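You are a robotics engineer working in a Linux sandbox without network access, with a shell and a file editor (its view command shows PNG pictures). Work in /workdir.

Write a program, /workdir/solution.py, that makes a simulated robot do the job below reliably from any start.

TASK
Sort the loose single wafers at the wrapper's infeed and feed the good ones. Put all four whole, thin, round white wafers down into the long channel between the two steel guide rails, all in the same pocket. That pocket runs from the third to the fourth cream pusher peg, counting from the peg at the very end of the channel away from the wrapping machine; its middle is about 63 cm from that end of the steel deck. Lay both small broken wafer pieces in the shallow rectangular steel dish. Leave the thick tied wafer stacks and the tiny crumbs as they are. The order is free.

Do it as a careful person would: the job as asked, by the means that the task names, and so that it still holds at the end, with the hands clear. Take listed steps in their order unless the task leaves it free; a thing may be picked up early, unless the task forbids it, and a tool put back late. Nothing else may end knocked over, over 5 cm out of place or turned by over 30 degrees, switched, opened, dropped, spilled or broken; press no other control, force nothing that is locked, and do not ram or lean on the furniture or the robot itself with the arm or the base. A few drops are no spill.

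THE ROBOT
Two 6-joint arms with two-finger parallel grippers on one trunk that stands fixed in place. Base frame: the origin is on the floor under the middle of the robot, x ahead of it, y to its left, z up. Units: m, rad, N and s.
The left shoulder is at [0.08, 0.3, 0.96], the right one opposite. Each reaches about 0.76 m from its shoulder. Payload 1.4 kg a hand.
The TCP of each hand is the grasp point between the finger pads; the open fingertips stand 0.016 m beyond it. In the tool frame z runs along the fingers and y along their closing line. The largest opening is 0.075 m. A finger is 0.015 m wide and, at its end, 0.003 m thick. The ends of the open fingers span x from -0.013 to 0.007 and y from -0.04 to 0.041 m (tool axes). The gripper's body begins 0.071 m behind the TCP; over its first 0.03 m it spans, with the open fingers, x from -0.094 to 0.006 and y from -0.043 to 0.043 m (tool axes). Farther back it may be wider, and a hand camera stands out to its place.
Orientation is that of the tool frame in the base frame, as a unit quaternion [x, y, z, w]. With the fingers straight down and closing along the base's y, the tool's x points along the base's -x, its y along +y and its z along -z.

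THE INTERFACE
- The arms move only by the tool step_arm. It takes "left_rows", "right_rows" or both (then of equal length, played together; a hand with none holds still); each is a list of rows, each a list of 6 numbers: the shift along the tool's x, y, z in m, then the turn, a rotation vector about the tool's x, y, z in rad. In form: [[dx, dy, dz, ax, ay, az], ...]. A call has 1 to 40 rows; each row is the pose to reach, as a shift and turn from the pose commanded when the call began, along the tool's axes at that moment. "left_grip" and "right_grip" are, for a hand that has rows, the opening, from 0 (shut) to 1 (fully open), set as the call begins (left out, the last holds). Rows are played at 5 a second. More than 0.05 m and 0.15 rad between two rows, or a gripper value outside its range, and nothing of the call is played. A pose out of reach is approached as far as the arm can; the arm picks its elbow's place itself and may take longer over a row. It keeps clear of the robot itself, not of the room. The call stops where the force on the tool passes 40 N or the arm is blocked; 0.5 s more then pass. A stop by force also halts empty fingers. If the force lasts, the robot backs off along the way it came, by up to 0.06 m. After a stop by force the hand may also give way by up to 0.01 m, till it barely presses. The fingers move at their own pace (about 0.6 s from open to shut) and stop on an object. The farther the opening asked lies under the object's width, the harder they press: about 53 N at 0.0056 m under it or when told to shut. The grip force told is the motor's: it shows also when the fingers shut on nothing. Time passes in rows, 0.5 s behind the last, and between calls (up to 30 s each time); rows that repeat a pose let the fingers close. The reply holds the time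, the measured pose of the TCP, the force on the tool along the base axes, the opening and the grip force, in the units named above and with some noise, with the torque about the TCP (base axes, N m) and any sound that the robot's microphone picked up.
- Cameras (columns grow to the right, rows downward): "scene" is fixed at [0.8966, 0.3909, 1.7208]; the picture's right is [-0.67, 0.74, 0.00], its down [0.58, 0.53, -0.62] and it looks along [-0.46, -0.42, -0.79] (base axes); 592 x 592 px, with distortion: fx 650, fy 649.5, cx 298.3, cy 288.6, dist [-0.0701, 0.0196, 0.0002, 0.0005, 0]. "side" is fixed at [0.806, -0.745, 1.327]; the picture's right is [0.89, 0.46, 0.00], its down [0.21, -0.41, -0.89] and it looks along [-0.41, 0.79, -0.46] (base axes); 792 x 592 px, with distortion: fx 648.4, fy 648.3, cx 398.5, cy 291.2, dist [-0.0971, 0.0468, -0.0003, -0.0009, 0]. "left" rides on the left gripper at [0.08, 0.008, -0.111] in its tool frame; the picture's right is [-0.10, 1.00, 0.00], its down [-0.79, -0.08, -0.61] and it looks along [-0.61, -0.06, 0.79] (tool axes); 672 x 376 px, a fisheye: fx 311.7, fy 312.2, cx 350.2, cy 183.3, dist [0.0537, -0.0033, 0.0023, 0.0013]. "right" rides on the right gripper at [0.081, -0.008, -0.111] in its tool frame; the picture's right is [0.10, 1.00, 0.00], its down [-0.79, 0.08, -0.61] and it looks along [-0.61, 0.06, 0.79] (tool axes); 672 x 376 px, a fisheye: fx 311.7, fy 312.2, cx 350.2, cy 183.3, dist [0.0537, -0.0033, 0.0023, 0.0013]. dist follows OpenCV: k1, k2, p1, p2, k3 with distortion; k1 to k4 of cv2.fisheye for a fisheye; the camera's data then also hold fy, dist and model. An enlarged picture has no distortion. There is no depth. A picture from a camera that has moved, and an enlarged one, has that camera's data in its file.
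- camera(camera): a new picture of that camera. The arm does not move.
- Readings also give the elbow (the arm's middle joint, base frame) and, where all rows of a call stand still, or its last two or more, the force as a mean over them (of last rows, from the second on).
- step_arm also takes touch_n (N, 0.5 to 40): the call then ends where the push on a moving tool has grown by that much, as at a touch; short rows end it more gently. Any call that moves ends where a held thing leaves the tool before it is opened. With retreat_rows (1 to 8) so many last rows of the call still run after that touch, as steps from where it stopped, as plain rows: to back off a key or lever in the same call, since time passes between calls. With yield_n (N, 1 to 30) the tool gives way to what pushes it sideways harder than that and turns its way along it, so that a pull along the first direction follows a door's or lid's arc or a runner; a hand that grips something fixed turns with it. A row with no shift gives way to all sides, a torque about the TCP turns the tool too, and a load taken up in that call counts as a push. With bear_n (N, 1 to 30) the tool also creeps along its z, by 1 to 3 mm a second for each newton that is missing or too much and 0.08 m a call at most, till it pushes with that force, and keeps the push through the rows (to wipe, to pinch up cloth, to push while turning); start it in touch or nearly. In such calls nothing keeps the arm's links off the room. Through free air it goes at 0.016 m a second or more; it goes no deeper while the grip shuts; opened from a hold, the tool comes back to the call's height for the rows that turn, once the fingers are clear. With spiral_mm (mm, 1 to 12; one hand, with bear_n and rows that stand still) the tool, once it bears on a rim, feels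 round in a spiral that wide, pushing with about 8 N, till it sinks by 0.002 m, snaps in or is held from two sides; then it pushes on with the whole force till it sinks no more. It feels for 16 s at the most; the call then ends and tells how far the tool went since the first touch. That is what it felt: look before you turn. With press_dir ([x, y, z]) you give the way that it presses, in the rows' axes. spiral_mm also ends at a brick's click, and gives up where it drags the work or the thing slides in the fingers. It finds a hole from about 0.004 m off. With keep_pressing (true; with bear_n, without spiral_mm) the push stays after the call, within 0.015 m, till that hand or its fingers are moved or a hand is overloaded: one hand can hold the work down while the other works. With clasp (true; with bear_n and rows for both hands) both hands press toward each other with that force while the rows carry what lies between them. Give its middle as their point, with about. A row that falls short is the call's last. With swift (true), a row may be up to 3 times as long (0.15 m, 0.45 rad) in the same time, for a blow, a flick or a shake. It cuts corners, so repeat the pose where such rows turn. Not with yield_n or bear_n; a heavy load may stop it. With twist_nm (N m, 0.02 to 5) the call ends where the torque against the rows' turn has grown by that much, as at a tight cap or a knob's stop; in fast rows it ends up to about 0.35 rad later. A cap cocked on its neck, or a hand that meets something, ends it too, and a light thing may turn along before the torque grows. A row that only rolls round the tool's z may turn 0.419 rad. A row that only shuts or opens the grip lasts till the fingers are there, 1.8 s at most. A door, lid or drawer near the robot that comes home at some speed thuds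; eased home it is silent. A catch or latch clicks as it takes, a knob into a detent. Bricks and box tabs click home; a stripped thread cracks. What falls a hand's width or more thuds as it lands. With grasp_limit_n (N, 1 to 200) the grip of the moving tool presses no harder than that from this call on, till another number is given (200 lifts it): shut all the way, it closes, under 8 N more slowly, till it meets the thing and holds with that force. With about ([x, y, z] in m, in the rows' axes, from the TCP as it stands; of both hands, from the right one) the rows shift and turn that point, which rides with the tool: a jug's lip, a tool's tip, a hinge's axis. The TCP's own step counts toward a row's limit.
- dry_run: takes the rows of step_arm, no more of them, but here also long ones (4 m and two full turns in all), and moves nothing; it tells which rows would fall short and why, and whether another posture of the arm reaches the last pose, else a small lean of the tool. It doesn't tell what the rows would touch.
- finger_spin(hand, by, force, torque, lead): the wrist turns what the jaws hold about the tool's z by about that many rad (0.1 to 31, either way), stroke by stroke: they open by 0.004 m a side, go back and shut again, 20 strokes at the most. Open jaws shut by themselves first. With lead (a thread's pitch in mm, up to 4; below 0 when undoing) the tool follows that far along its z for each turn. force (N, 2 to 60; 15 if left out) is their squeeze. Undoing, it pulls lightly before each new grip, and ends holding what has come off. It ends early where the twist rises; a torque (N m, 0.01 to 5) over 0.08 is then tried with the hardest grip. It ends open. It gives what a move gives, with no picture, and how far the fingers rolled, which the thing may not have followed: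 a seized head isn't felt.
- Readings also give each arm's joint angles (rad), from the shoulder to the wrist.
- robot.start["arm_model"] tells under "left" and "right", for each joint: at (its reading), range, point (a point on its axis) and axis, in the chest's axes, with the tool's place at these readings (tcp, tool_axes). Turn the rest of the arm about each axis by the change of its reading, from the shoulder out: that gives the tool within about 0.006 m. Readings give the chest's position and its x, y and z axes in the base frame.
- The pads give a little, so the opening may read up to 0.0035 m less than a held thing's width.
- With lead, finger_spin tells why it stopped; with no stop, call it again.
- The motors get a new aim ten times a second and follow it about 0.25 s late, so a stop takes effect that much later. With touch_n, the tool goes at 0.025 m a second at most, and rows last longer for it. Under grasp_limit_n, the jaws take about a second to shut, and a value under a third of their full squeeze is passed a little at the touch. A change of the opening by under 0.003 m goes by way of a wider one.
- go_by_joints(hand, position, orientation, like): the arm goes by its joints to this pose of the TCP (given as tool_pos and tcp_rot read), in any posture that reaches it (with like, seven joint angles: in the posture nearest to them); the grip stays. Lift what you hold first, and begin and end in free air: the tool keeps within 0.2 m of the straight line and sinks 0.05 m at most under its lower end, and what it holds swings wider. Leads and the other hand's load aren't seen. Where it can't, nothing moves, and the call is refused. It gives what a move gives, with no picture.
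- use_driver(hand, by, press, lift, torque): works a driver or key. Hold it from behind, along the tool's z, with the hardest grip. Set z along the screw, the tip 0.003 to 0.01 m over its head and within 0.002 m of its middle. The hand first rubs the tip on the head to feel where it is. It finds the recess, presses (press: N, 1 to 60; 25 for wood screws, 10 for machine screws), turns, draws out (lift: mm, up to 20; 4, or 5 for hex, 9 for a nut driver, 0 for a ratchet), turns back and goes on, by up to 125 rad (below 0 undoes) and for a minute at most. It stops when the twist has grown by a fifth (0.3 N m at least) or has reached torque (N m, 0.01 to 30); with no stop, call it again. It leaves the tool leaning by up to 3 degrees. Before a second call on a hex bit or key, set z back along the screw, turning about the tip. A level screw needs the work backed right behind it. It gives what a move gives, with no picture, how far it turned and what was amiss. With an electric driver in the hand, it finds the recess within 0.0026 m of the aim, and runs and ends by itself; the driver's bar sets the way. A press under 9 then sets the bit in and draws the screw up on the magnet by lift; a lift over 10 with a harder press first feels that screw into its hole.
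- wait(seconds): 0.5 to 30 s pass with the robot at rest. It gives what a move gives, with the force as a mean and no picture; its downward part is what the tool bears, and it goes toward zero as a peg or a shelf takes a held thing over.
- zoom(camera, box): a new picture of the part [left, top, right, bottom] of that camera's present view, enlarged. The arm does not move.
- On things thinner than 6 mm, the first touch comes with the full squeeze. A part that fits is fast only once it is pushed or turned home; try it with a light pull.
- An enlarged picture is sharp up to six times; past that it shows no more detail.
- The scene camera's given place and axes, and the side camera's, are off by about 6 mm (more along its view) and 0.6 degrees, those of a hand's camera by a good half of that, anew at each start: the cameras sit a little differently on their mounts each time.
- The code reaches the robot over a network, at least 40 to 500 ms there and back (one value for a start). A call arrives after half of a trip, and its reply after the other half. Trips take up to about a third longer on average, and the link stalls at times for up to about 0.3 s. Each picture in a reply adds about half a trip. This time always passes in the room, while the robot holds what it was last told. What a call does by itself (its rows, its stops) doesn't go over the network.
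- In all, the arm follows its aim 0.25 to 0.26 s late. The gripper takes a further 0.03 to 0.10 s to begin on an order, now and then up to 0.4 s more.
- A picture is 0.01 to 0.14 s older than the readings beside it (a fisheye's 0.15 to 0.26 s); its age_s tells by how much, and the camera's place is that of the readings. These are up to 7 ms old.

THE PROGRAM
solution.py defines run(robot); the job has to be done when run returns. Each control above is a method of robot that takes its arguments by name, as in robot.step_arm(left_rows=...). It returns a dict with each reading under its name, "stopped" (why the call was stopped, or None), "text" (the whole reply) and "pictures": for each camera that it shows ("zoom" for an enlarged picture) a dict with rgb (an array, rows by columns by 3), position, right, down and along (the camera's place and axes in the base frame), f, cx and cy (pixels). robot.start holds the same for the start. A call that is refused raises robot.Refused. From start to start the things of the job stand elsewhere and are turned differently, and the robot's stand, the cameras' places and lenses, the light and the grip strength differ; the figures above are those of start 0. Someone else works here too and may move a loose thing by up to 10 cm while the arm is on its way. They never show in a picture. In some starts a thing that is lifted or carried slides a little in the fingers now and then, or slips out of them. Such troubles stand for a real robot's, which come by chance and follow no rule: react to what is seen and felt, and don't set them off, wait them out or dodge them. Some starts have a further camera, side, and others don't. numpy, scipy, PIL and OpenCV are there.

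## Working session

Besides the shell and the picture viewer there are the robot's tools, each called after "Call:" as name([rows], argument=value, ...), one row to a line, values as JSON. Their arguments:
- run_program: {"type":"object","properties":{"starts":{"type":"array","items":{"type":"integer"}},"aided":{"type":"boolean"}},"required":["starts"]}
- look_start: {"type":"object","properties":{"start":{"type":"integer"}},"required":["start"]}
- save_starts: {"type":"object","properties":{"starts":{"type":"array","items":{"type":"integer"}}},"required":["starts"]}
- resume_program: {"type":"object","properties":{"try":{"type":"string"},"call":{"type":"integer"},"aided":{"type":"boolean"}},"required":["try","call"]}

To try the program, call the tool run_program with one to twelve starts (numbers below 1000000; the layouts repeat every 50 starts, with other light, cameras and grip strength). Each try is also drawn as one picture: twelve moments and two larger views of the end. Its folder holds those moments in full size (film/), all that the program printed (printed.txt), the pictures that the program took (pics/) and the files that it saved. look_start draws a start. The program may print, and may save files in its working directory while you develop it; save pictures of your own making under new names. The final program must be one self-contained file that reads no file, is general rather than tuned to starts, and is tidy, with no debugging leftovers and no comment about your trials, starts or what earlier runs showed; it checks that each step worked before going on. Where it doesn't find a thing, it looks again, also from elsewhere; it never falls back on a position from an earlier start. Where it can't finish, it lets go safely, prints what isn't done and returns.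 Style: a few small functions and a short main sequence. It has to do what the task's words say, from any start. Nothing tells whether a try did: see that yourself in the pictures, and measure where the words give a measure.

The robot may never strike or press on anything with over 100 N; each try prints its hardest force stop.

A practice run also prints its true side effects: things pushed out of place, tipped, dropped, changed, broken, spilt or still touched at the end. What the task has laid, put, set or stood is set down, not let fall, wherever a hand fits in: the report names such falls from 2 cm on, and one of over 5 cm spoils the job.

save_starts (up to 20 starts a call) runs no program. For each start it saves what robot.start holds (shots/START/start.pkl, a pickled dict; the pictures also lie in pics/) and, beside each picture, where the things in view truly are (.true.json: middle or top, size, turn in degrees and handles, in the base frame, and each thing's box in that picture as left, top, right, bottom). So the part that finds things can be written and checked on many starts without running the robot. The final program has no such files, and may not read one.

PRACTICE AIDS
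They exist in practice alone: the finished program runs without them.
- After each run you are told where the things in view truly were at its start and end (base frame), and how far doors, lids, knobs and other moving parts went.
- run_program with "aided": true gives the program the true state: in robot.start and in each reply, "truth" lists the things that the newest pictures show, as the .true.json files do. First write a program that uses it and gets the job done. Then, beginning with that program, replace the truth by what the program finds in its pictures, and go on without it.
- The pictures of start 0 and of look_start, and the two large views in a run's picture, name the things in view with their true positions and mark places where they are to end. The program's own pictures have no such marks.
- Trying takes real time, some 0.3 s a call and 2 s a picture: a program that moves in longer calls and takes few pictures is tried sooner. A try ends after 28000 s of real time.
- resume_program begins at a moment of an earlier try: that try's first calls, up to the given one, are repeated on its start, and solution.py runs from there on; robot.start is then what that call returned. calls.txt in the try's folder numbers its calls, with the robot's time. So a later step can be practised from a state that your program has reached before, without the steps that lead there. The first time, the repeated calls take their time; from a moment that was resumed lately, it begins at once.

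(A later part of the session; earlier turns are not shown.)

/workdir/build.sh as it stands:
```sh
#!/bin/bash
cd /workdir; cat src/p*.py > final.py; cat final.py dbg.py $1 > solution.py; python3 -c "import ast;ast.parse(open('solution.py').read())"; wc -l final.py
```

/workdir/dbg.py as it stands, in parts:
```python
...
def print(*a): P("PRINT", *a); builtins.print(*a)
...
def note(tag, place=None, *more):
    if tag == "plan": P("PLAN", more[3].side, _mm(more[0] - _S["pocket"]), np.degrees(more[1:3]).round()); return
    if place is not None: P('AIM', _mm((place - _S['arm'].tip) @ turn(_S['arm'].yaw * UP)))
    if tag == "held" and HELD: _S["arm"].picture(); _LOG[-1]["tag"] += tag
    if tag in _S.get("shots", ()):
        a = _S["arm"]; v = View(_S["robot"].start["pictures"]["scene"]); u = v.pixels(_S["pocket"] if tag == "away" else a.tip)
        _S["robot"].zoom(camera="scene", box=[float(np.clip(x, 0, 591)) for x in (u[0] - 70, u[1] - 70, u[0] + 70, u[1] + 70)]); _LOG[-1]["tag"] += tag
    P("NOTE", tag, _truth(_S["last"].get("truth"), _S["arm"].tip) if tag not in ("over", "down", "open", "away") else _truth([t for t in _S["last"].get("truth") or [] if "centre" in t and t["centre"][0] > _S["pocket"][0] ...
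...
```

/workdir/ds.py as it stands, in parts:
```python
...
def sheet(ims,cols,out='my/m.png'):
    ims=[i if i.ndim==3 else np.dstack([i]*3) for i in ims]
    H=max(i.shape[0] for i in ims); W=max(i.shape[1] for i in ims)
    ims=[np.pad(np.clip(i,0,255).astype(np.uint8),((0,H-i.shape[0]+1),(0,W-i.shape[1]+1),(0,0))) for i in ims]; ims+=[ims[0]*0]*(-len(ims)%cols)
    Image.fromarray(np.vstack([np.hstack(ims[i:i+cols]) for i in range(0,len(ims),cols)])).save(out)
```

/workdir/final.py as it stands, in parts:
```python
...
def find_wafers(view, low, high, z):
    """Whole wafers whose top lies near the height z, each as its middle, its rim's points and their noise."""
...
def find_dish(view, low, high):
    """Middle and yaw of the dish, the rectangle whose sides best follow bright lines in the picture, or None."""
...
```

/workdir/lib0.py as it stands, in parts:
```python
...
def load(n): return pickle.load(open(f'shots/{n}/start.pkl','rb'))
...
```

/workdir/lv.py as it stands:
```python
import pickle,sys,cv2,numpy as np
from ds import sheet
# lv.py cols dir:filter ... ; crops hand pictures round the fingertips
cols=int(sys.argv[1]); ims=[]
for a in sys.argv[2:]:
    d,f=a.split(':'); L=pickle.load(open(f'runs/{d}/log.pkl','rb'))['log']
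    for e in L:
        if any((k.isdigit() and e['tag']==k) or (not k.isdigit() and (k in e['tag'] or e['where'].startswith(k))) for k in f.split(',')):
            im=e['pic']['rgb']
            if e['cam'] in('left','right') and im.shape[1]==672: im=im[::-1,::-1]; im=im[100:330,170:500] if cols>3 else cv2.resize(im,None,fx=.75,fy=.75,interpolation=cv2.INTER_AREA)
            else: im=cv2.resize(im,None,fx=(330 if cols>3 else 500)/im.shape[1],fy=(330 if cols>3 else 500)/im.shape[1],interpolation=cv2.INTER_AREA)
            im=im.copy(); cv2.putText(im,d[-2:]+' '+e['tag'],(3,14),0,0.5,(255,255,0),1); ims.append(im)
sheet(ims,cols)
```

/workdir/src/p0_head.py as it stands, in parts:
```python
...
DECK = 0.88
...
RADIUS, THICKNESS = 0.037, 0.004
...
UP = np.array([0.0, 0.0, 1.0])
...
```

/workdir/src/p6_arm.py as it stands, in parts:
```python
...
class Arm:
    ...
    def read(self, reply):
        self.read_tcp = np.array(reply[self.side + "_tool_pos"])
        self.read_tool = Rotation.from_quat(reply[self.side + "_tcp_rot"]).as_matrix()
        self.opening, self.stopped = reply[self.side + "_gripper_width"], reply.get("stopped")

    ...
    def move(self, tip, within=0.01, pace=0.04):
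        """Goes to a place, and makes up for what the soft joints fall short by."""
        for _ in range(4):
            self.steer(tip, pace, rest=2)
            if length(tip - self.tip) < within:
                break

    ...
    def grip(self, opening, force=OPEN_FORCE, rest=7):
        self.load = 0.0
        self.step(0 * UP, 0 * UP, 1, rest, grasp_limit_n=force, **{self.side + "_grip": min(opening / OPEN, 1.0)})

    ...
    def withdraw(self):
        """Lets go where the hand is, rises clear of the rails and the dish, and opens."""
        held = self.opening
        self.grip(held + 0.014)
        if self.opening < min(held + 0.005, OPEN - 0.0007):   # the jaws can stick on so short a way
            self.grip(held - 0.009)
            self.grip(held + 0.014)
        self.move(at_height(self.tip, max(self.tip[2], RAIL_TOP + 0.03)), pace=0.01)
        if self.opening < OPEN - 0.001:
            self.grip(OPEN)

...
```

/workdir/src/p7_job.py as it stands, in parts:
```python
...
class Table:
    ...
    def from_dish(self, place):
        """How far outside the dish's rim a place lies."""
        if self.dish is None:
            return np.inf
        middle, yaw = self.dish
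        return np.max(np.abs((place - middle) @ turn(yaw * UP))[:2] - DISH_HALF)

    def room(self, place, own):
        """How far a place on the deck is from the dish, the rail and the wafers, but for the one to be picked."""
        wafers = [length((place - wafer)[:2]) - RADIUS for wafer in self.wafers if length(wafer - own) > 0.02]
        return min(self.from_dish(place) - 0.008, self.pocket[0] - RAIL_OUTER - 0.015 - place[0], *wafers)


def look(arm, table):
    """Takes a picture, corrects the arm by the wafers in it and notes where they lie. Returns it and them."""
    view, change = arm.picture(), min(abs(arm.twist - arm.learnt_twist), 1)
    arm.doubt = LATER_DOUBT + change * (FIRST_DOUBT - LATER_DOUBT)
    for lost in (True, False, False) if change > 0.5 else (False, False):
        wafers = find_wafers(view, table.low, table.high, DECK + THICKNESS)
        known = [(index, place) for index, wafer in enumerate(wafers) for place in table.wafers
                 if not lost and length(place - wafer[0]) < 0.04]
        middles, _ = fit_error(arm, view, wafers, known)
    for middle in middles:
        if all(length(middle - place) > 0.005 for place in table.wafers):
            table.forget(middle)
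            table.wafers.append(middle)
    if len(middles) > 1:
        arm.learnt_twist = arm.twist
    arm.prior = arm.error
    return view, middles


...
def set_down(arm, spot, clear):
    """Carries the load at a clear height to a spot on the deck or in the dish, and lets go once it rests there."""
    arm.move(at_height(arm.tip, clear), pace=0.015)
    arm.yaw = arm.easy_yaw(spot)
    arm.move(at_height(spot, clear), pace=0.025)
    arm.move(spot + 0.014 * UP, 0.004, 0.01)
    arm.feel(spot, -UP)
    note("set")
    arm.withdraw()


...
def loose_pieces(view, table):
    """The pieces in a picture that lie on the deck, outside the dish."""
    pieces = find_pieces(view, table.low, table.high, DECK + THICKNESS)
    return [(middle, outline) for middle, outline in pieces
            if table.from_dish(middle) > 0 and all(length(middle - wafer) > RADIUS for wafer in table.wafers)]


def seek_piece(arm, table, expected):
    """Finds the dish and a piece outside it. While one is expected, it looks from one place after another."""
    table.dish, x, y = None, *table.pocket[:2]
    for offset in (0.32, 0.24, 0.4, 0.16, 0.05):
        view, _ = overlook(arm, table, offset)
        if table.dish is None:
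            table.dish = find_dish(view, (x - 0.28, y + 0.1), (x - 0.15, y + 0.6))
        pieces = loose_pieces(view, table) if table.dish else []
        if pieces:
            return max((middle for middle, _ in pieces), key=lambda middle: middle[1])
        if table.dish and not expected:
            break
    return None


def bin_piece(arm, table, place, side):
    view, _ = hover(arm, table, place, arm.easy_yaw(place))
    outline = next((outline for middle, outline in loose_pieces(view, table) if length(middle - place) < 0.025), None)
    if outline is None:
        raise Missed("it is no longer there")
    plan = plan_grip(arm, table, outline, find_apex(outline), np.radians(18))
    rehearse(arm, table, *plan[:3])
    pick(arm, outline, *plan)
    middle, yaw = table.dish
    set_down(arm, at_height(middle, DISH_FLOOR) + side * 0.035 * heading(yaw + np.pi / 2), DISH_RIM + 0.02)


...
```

```bash
cd /workdir && grep -E '^ ?(3[2-9]|4[0-2]) ' runs/030_start9/out.txt | cut -c1-200; grep -E '^(2[6-9]|30) ' runs/030_start3/out.txt | cut -c1-200;  grep -E '^(24[3-9]|25[0-1]|28[0-9]|29[0-4]) ' runs/030_start10/out.txt | cut -c1-200
```

```text
32 l feel<glide by[0 0 0] [535.9 120.8 884.4] y-47 t21 r0.4 w50.6 F[-1 0 3] b[0.1 -5.8 -2.4] t0  
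34 l grip<hold by[0 0 0] [537.6 122.0 884.6] y-47 t21 r0.7 w30.8 F[-1 1 2] b[-0.6 -6.0 -2.6] t0  
35 l move<pick by[0 0 20] [537.0 122.7 898.6] y-46 t20 r-0.2 w30.8 F[-1 -1 0] b[-2.0 -5.7 -3.6] t2  
36 l move<set_down by[0 0 26] [536.6 122.8 919.6] y-47 t21 r-0.3 w30.8 F[6 -2 1] b[-2.6 -5.8 -3.6] t1  
37 l move<set_down by[21 207 5] [558.1 329.4 930.5] y1 t22 r-0.6 w30.8 F[-4 0 -1] b[4.9 0.6 -1.5] t3  ['DISH[5.0 66.0 0.0]']
38 l move<set_down by[0 0 -33] [557.6 330.3 901.2] y2 t21 r-0.0 w30.8 F[0 0 2] b[5.4 1.7 -1.2] t3  
39 l move<set_down by[0 -1 -4] [558.2 329.8 896.5] y2 t21 r-0.0 w30.8 F[0 1 1] b[5.8 2.2 -1.5] t3  
40 l feel<set_down by[0 0 0] [558.2 330.0 887.9] y2 t21 r-0.0 w30.8 F[4 1 5] b[5.8 2.0 -0.9] t3  
41 l grip<withdraw by[0 0 0] [559.2 328.8 888.3] y2 t21 r-0.4 w45.1 F[2 0 4] b[4.8 4.2 -2.3] t0  
42 l move<withdraw by[0 0 67] [557.6 329.3 941.5] y2 t21 r-0.0 w45.1 F[1 2 -1] b[6.4 3.7 -55.5] t0  
26 l move<set_down by[0 1 -32] [450.0 325.9 902.9] y2 t19 r0.0 w30.8 F[1 0 2] b[10.0 9.1 3.1] t3  
27 l move<set_down by[-2 0 -6] [447.6 325.5 896.1] y2 t18 r-0.0 w30.8 F[-2 0 0] b[10.4 9.5 2.9] t2  
28 l feel<set_down by[0 0 0] [448.8 326.0 883.7] y2 t18 r-0.0 w30.8 F[2 0 6] b[10.2 9.0 3.3] t1  
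29 l feel<set_down by[0 0 0] [448.8 326.0 883.6] y2 t18 r-0.0 w30.8 F[1 0 6] b[10.2 9.0 3.4] t1  
30 l grip<withdraw by[0 0 0] [450.2 325.0 883.9] y2 t18 r0.0 w44.9 F[2 0 4] b[9.8 15.0 2.1] t0  ['DISH[1.0 5.0 0.0]']
243 r move<withdraw by[-2 -1 72] [546.4 18.5 937.0] y17 t36 r-0.0 w74.9 F[6 5 0] s[5.6 6.5 -55.0] t0  
244 r move<withdraw by[1 2 18] [548.6 21.9 962.6] y17 t38 r0.3 w74.9 F[-2 -2 -2]   
245 r move<rise_to by[-122 -21 98] [424.0 0.4 1057.6] y0 t33 r-0.7 w74.9 F[-4 -5 -6]   
246 LOOK r overlook<hand_over err[-0.5 -3.5 6.0] [ 2.8  0.1 -3.7] mount[-0.9 -4.2 -0.6] seen [550.4 17.0] [564.4 347.7] (2.2s)
247 r move<rise_to by[-30 -300 0] [390.1 -297.3 1059.7] y-1 t20 r0.4 w74.9 F[2 1 1]   
248 l move<hover by[133 -271 -130] [517.0 24.4 937.3] y-15 t26 r-0.5 w74.9 F[-2 1 0]   
249 LOOK l hover<pick_wafer err[1.9 -2.7 1.8] [-2.   0.8 -0.7] mount[3.9 -0.9 -0.3] seen [561.5 -36.3] (3.2s)
250 l grip<withdraw by[0 0 0] [522.5 30.7 937.4] y-16 t25 r0.5 w74.9 F[-2 1 0]   
251 l move<withdraw by[0 0 18] [522.1 30.7 954.8] y-15 t25 r0.0 w74.9 F[-6 4 -3]   
280 l move<lay_wafer by[-167 0 -2] [580.1 52.7 955.6] y-9 t64 r0.3 w74.9 F[5 -2 0]   
282 l move<hover by[-33 315 -22] [530.4 367.9 937.1] y-36 t26 r0.4 w74.9 F[-7 -3 -3]   
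283 l move<hover by[6 1 -8] [536.8 368.8 928.6] y-37 t25 r-0.2 w74.9 F[-6 -1 -2] b[18.2 -35.8 -42.6] t0  
284 LOOK l hover<pick_wafer err[0.2 6.0 0.2] [-2.3  0.7 -0.9] mount[3.9 -0.9 -0.3] seen  (2.3s)
285 l grip<withdraw by[0 0 0] [540.9 384.2 927.3] y-38 t25 r1.0 w74.9 F[-5 -2 -2] b[0.1 27.8 -41.3] t0  
286 l move<withdraw by[0 0 28] [542.6 384.1 953.9] y-38 t25 r0.5 w74.9 F[-6 -3 -2]   
287 l move<hover by[-38 89 -25] [503.7 473.6 928.3] y-47 t25 r-0.1 w74.9 F[-3 -3 -2]   
288 LOOK l hover<pick_wafer err[0.2 6.0 -15.5] [ 2.  -0.9 -2.9] mount[3.9 -0.9 -0.3] seen [603.3 262.4] (1.9s)
289 l grip<withdraw by[0 0 0] [502.9 472.3 912.6] y-47 t26 r-5.0 w74.9 F[-4 -2 0]   
290 l move<withdraw by[-1 -1 42] [503.2 472.4 943.1] y-47 t25 r-2.0 w74.9 F[3 2 -1]   
291 l move<withdraw by[-1 -1 12] [504.1 473.3 957.9] y-48 t25 r0.6 w74.9 F[2 3 1]   
292 l move<hover by[80 -179 -29] [584.9 290.4 939.3] y-58 t31 r1.3 w74.9 F[-7 0 -2]   
293 l move<hover by[0 2 -10] [585.6 289.7 930.4] y-58 t32 r0.0 w74.9 F[-1 -1 1]   
294 LOOK l hover<pick_wafer err[0.2 6.0 -15.5] [ 2.  -0.9 -2.9] mount[3.9 -0.9 -0.3] seen  (2.1s)
```

```bash
cd /workdir && python3 lv.py 2 030_start10:246,288 && cat ds.py | head -30 && cat tw3.py | head -50
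```

```text
import pickle,glob,numpy as np,cv2
from PIL import Image
def logs(pat='runs/016_*'):
    for d in sorted(glob.glob(pat)):
        L=pickle.load(open(f'{d}/log.pkl','rb')); yield d.split('start')[-1],L['start'],{e['tag']:e for e in L['log']}
def sheet(ims,cols,out='my/m.png'):
    ims=[i if i.ndim==3 else np.dstack([i]*3) for i in ims]
    H=max(i.shape[0] for i in ims); W=max(i.shape[1] for i in ims)
    ims=[np.pad(np.clip(i,0,255).astype(np.uint8),((0,H-i.shape[0]+1),(0,W-i.shape[1]+1),(0,0))) for i in ims]; ims+=[ims[0]*0]*(-len(ims)%cols)
    Image.fromarray(np.vstack([np.hstack(ims[i:i+cols]) for i in range(0,len(ims),cols)])).save(out)
from ds import *
import sys
exec(''.join(open(f).read() for f in sorted(glob.glob('src/p[0-5]*.py'))))
GT=pickle.load(open('gt.pkl','rb'))
def HV(e): return HandView(e['pic'],e['p'],e['R'])
rows=[];ims=[]
for n,s,E in logs():
    W=[np.array(t['centre'])+[0,0,.002] for t in s['truth'] if t['name']=='single sago wafer']
    x0=s['right_tool_pos'][0]
    for tag,e in E.items():
        v=HV(e); o,Q=GT[n,tag]; vt=HV(e); vt.origin=o; vt.axes=Q@vt.given[1]
        F=find_wafers(v,(x0+0.0,-0.5),(x0+0.3,0.4),.884)
        for m,rim,noise in F:
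            mt=vt.land(v.rays(m),.884); d=min(length(mt-w) for w in W)
            sharp,rough=crispness(v,rim,m); white=np.median(v.sample(m+RADIUS*.5*SPOKES[None])); uv=v.pixels(rim)
            rows.append((d<0.012,n,tag,len(rim),round(white),round(rough,3),round(sharp,2),round(np.median(noise)*1e3,2),round(np.percentile(noise,90)*1e3,2),round(d,3)))
            if d>0.012:
                im=e['pic']['rgb'].copy()
                for u in uv: cv2.circle(im,tuple(int(x) for x in u),1,(255,0,0),-1)
                im=im[::-1,::-1].copy(); cv2.putText(im,f'{n} {tag}',(3,14),0,.6,(255,255,0),1); ims.append(cv2.resize(im,None,fx=.55,fy=.55,interpolation=cv2.INTER_AREA))
for r in rows:
    if not r[0] and r[6]>.1 and r[5]<.12: print(r[1:])
G=np.array([r[3:] for r in rows if r[0]],float); print(len(G))
for p in (0,1,5,50,95,99,100): print(p,np.percentile(G,p,axis=0).round(3))
sheet(ims[:20],4)
```

View /workdir/my/m.png

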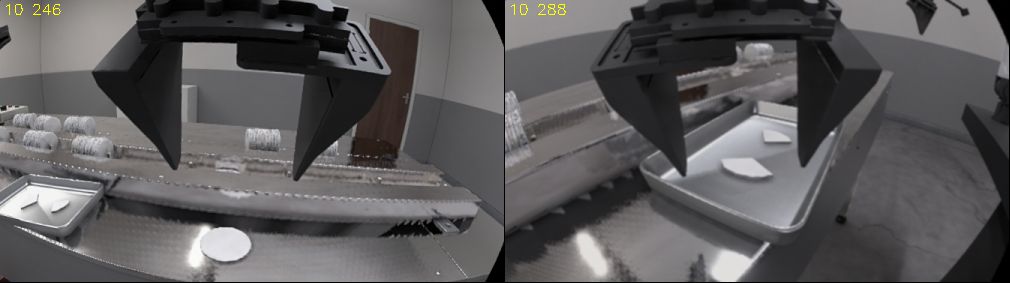

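```bash
cd /workdir && python3 - <<'EOF'
from ds import *
ims=[]
for d in sorted(glob.glob('runs/030_*'))+sorted(glob.glob('runs/029_start[0278]'))+sorted(glob.glob('runs/023_*')):
    L=[e for e in pickle.load(open(d+'/log.pkl','rb'))['log'] if 'away' in e['tag']]
    for e in L[:1]+L[1:][-1:]:
        im=e['pic']['rgb']; im=cv2.resize(im,(240,240),interpolation=cv2.INTER_AREA); cv2.putText(im,d[5:]+' '+e['tag'][:-4],(3,14),0,.45,(255,255,0),1); ims.append(im)
print(e['pic']['rgb'].shape,{k:v for k,v in e['pic'].items() if k!='rgb'})
sheet(ims[:18],6)
EOF
```

```text
(592, 592, 3) {'position': array([0.5606, 0.6117, 1.6661]), 'right': array([-0.9945,  0.1044,  0.    ]), 'down': array([ 0.0817,  0.7776, -0.6234]), 'along': array([-0.0651, -0.62  , -0.7819]), 'f': 2122.4, 'cx': 835.9, 'cy': 352.2, 'age_s': 0.091}
```

View /workdir/my/m.png

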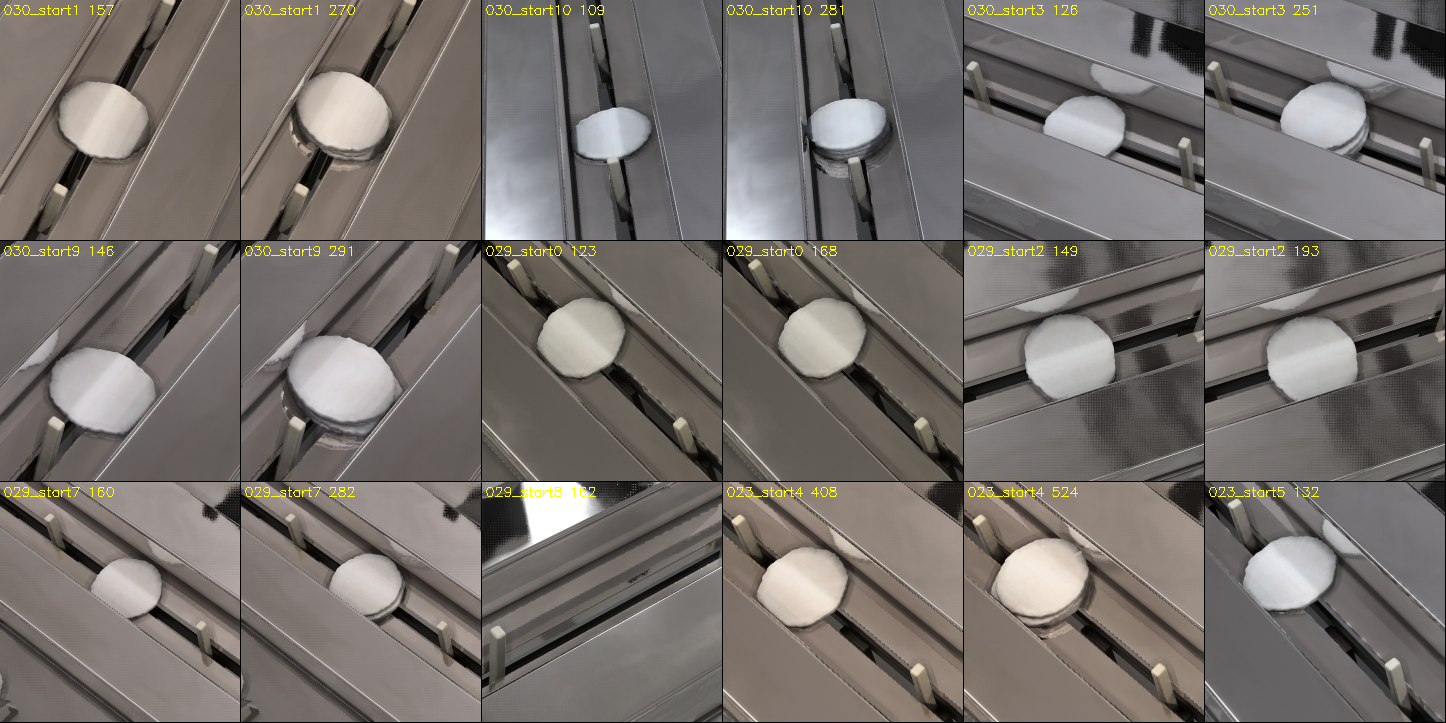

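```bash
cd /workdir
python3 - <<'EOF'
p='src/p7_job.py'; s=open(p).read()
s=s.replace('''    def room(self, place, own):''','''    def on_deck(self, place):
        """Whether a place lies on the open deck, short of the dish, whose glare can pass for a wafer."""
        return self.dish is None or (self.from_dish(place) > 0 and place[1] < self.dish[0][1])

    def room(self, place, own):''')
s=s.replace('''        wafers = find_wafers(view, table.low, table.high, DECK + THICKNESS)
        known =''','''        wafers = [wafer for wafer in find_wafers(view, table.low, table.high, DECK + THICKNESS) if table.on_deck(wafer[0])]
        known =''')
s=s.replace("if table.from_dish(middle) > 0 and all(","if table.on_deck(middle) and all(")
s=s.replace('''            table.dish = find_dish(view, (x - 0.28, y + 0.1), (x - 0.15, y + 0.6))
''','''            table.dish = find_dish(view, (x - 0.28, y + 0.1), (x - 0.15, y + 0.6))
            table.wafers = [wafer for wafer in table.wafers if table.on_deck(wafer)]
''')
s=s.replace("DISH_RIM + 0.02)","DISH_RIM + 0.04)")
s=s.replace('''    arm.move(spot + 0.014 * UP, 0.004, 0.01)
''','''    note("overdish")
    arm.move(spot + 0.014 * UP, 0.004, 0.01)
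''')
open(p,'w').write(s)
p='src/p6_arm.py'; s=open(p).read()
s=s.replace("self.grip(held + 0.014)","self.grip(held + 0.01)")
open(p,'w').write(s)
p='dbg.py'; s=open(p).read()
s=s.replace('''    if tag == "held" and HELD:''','''    if tag == "overdish" or tag == "held" and HELD:''')
open(p,'w').write(s)
EOF
./build.sh
```

```text
819 final.py
```

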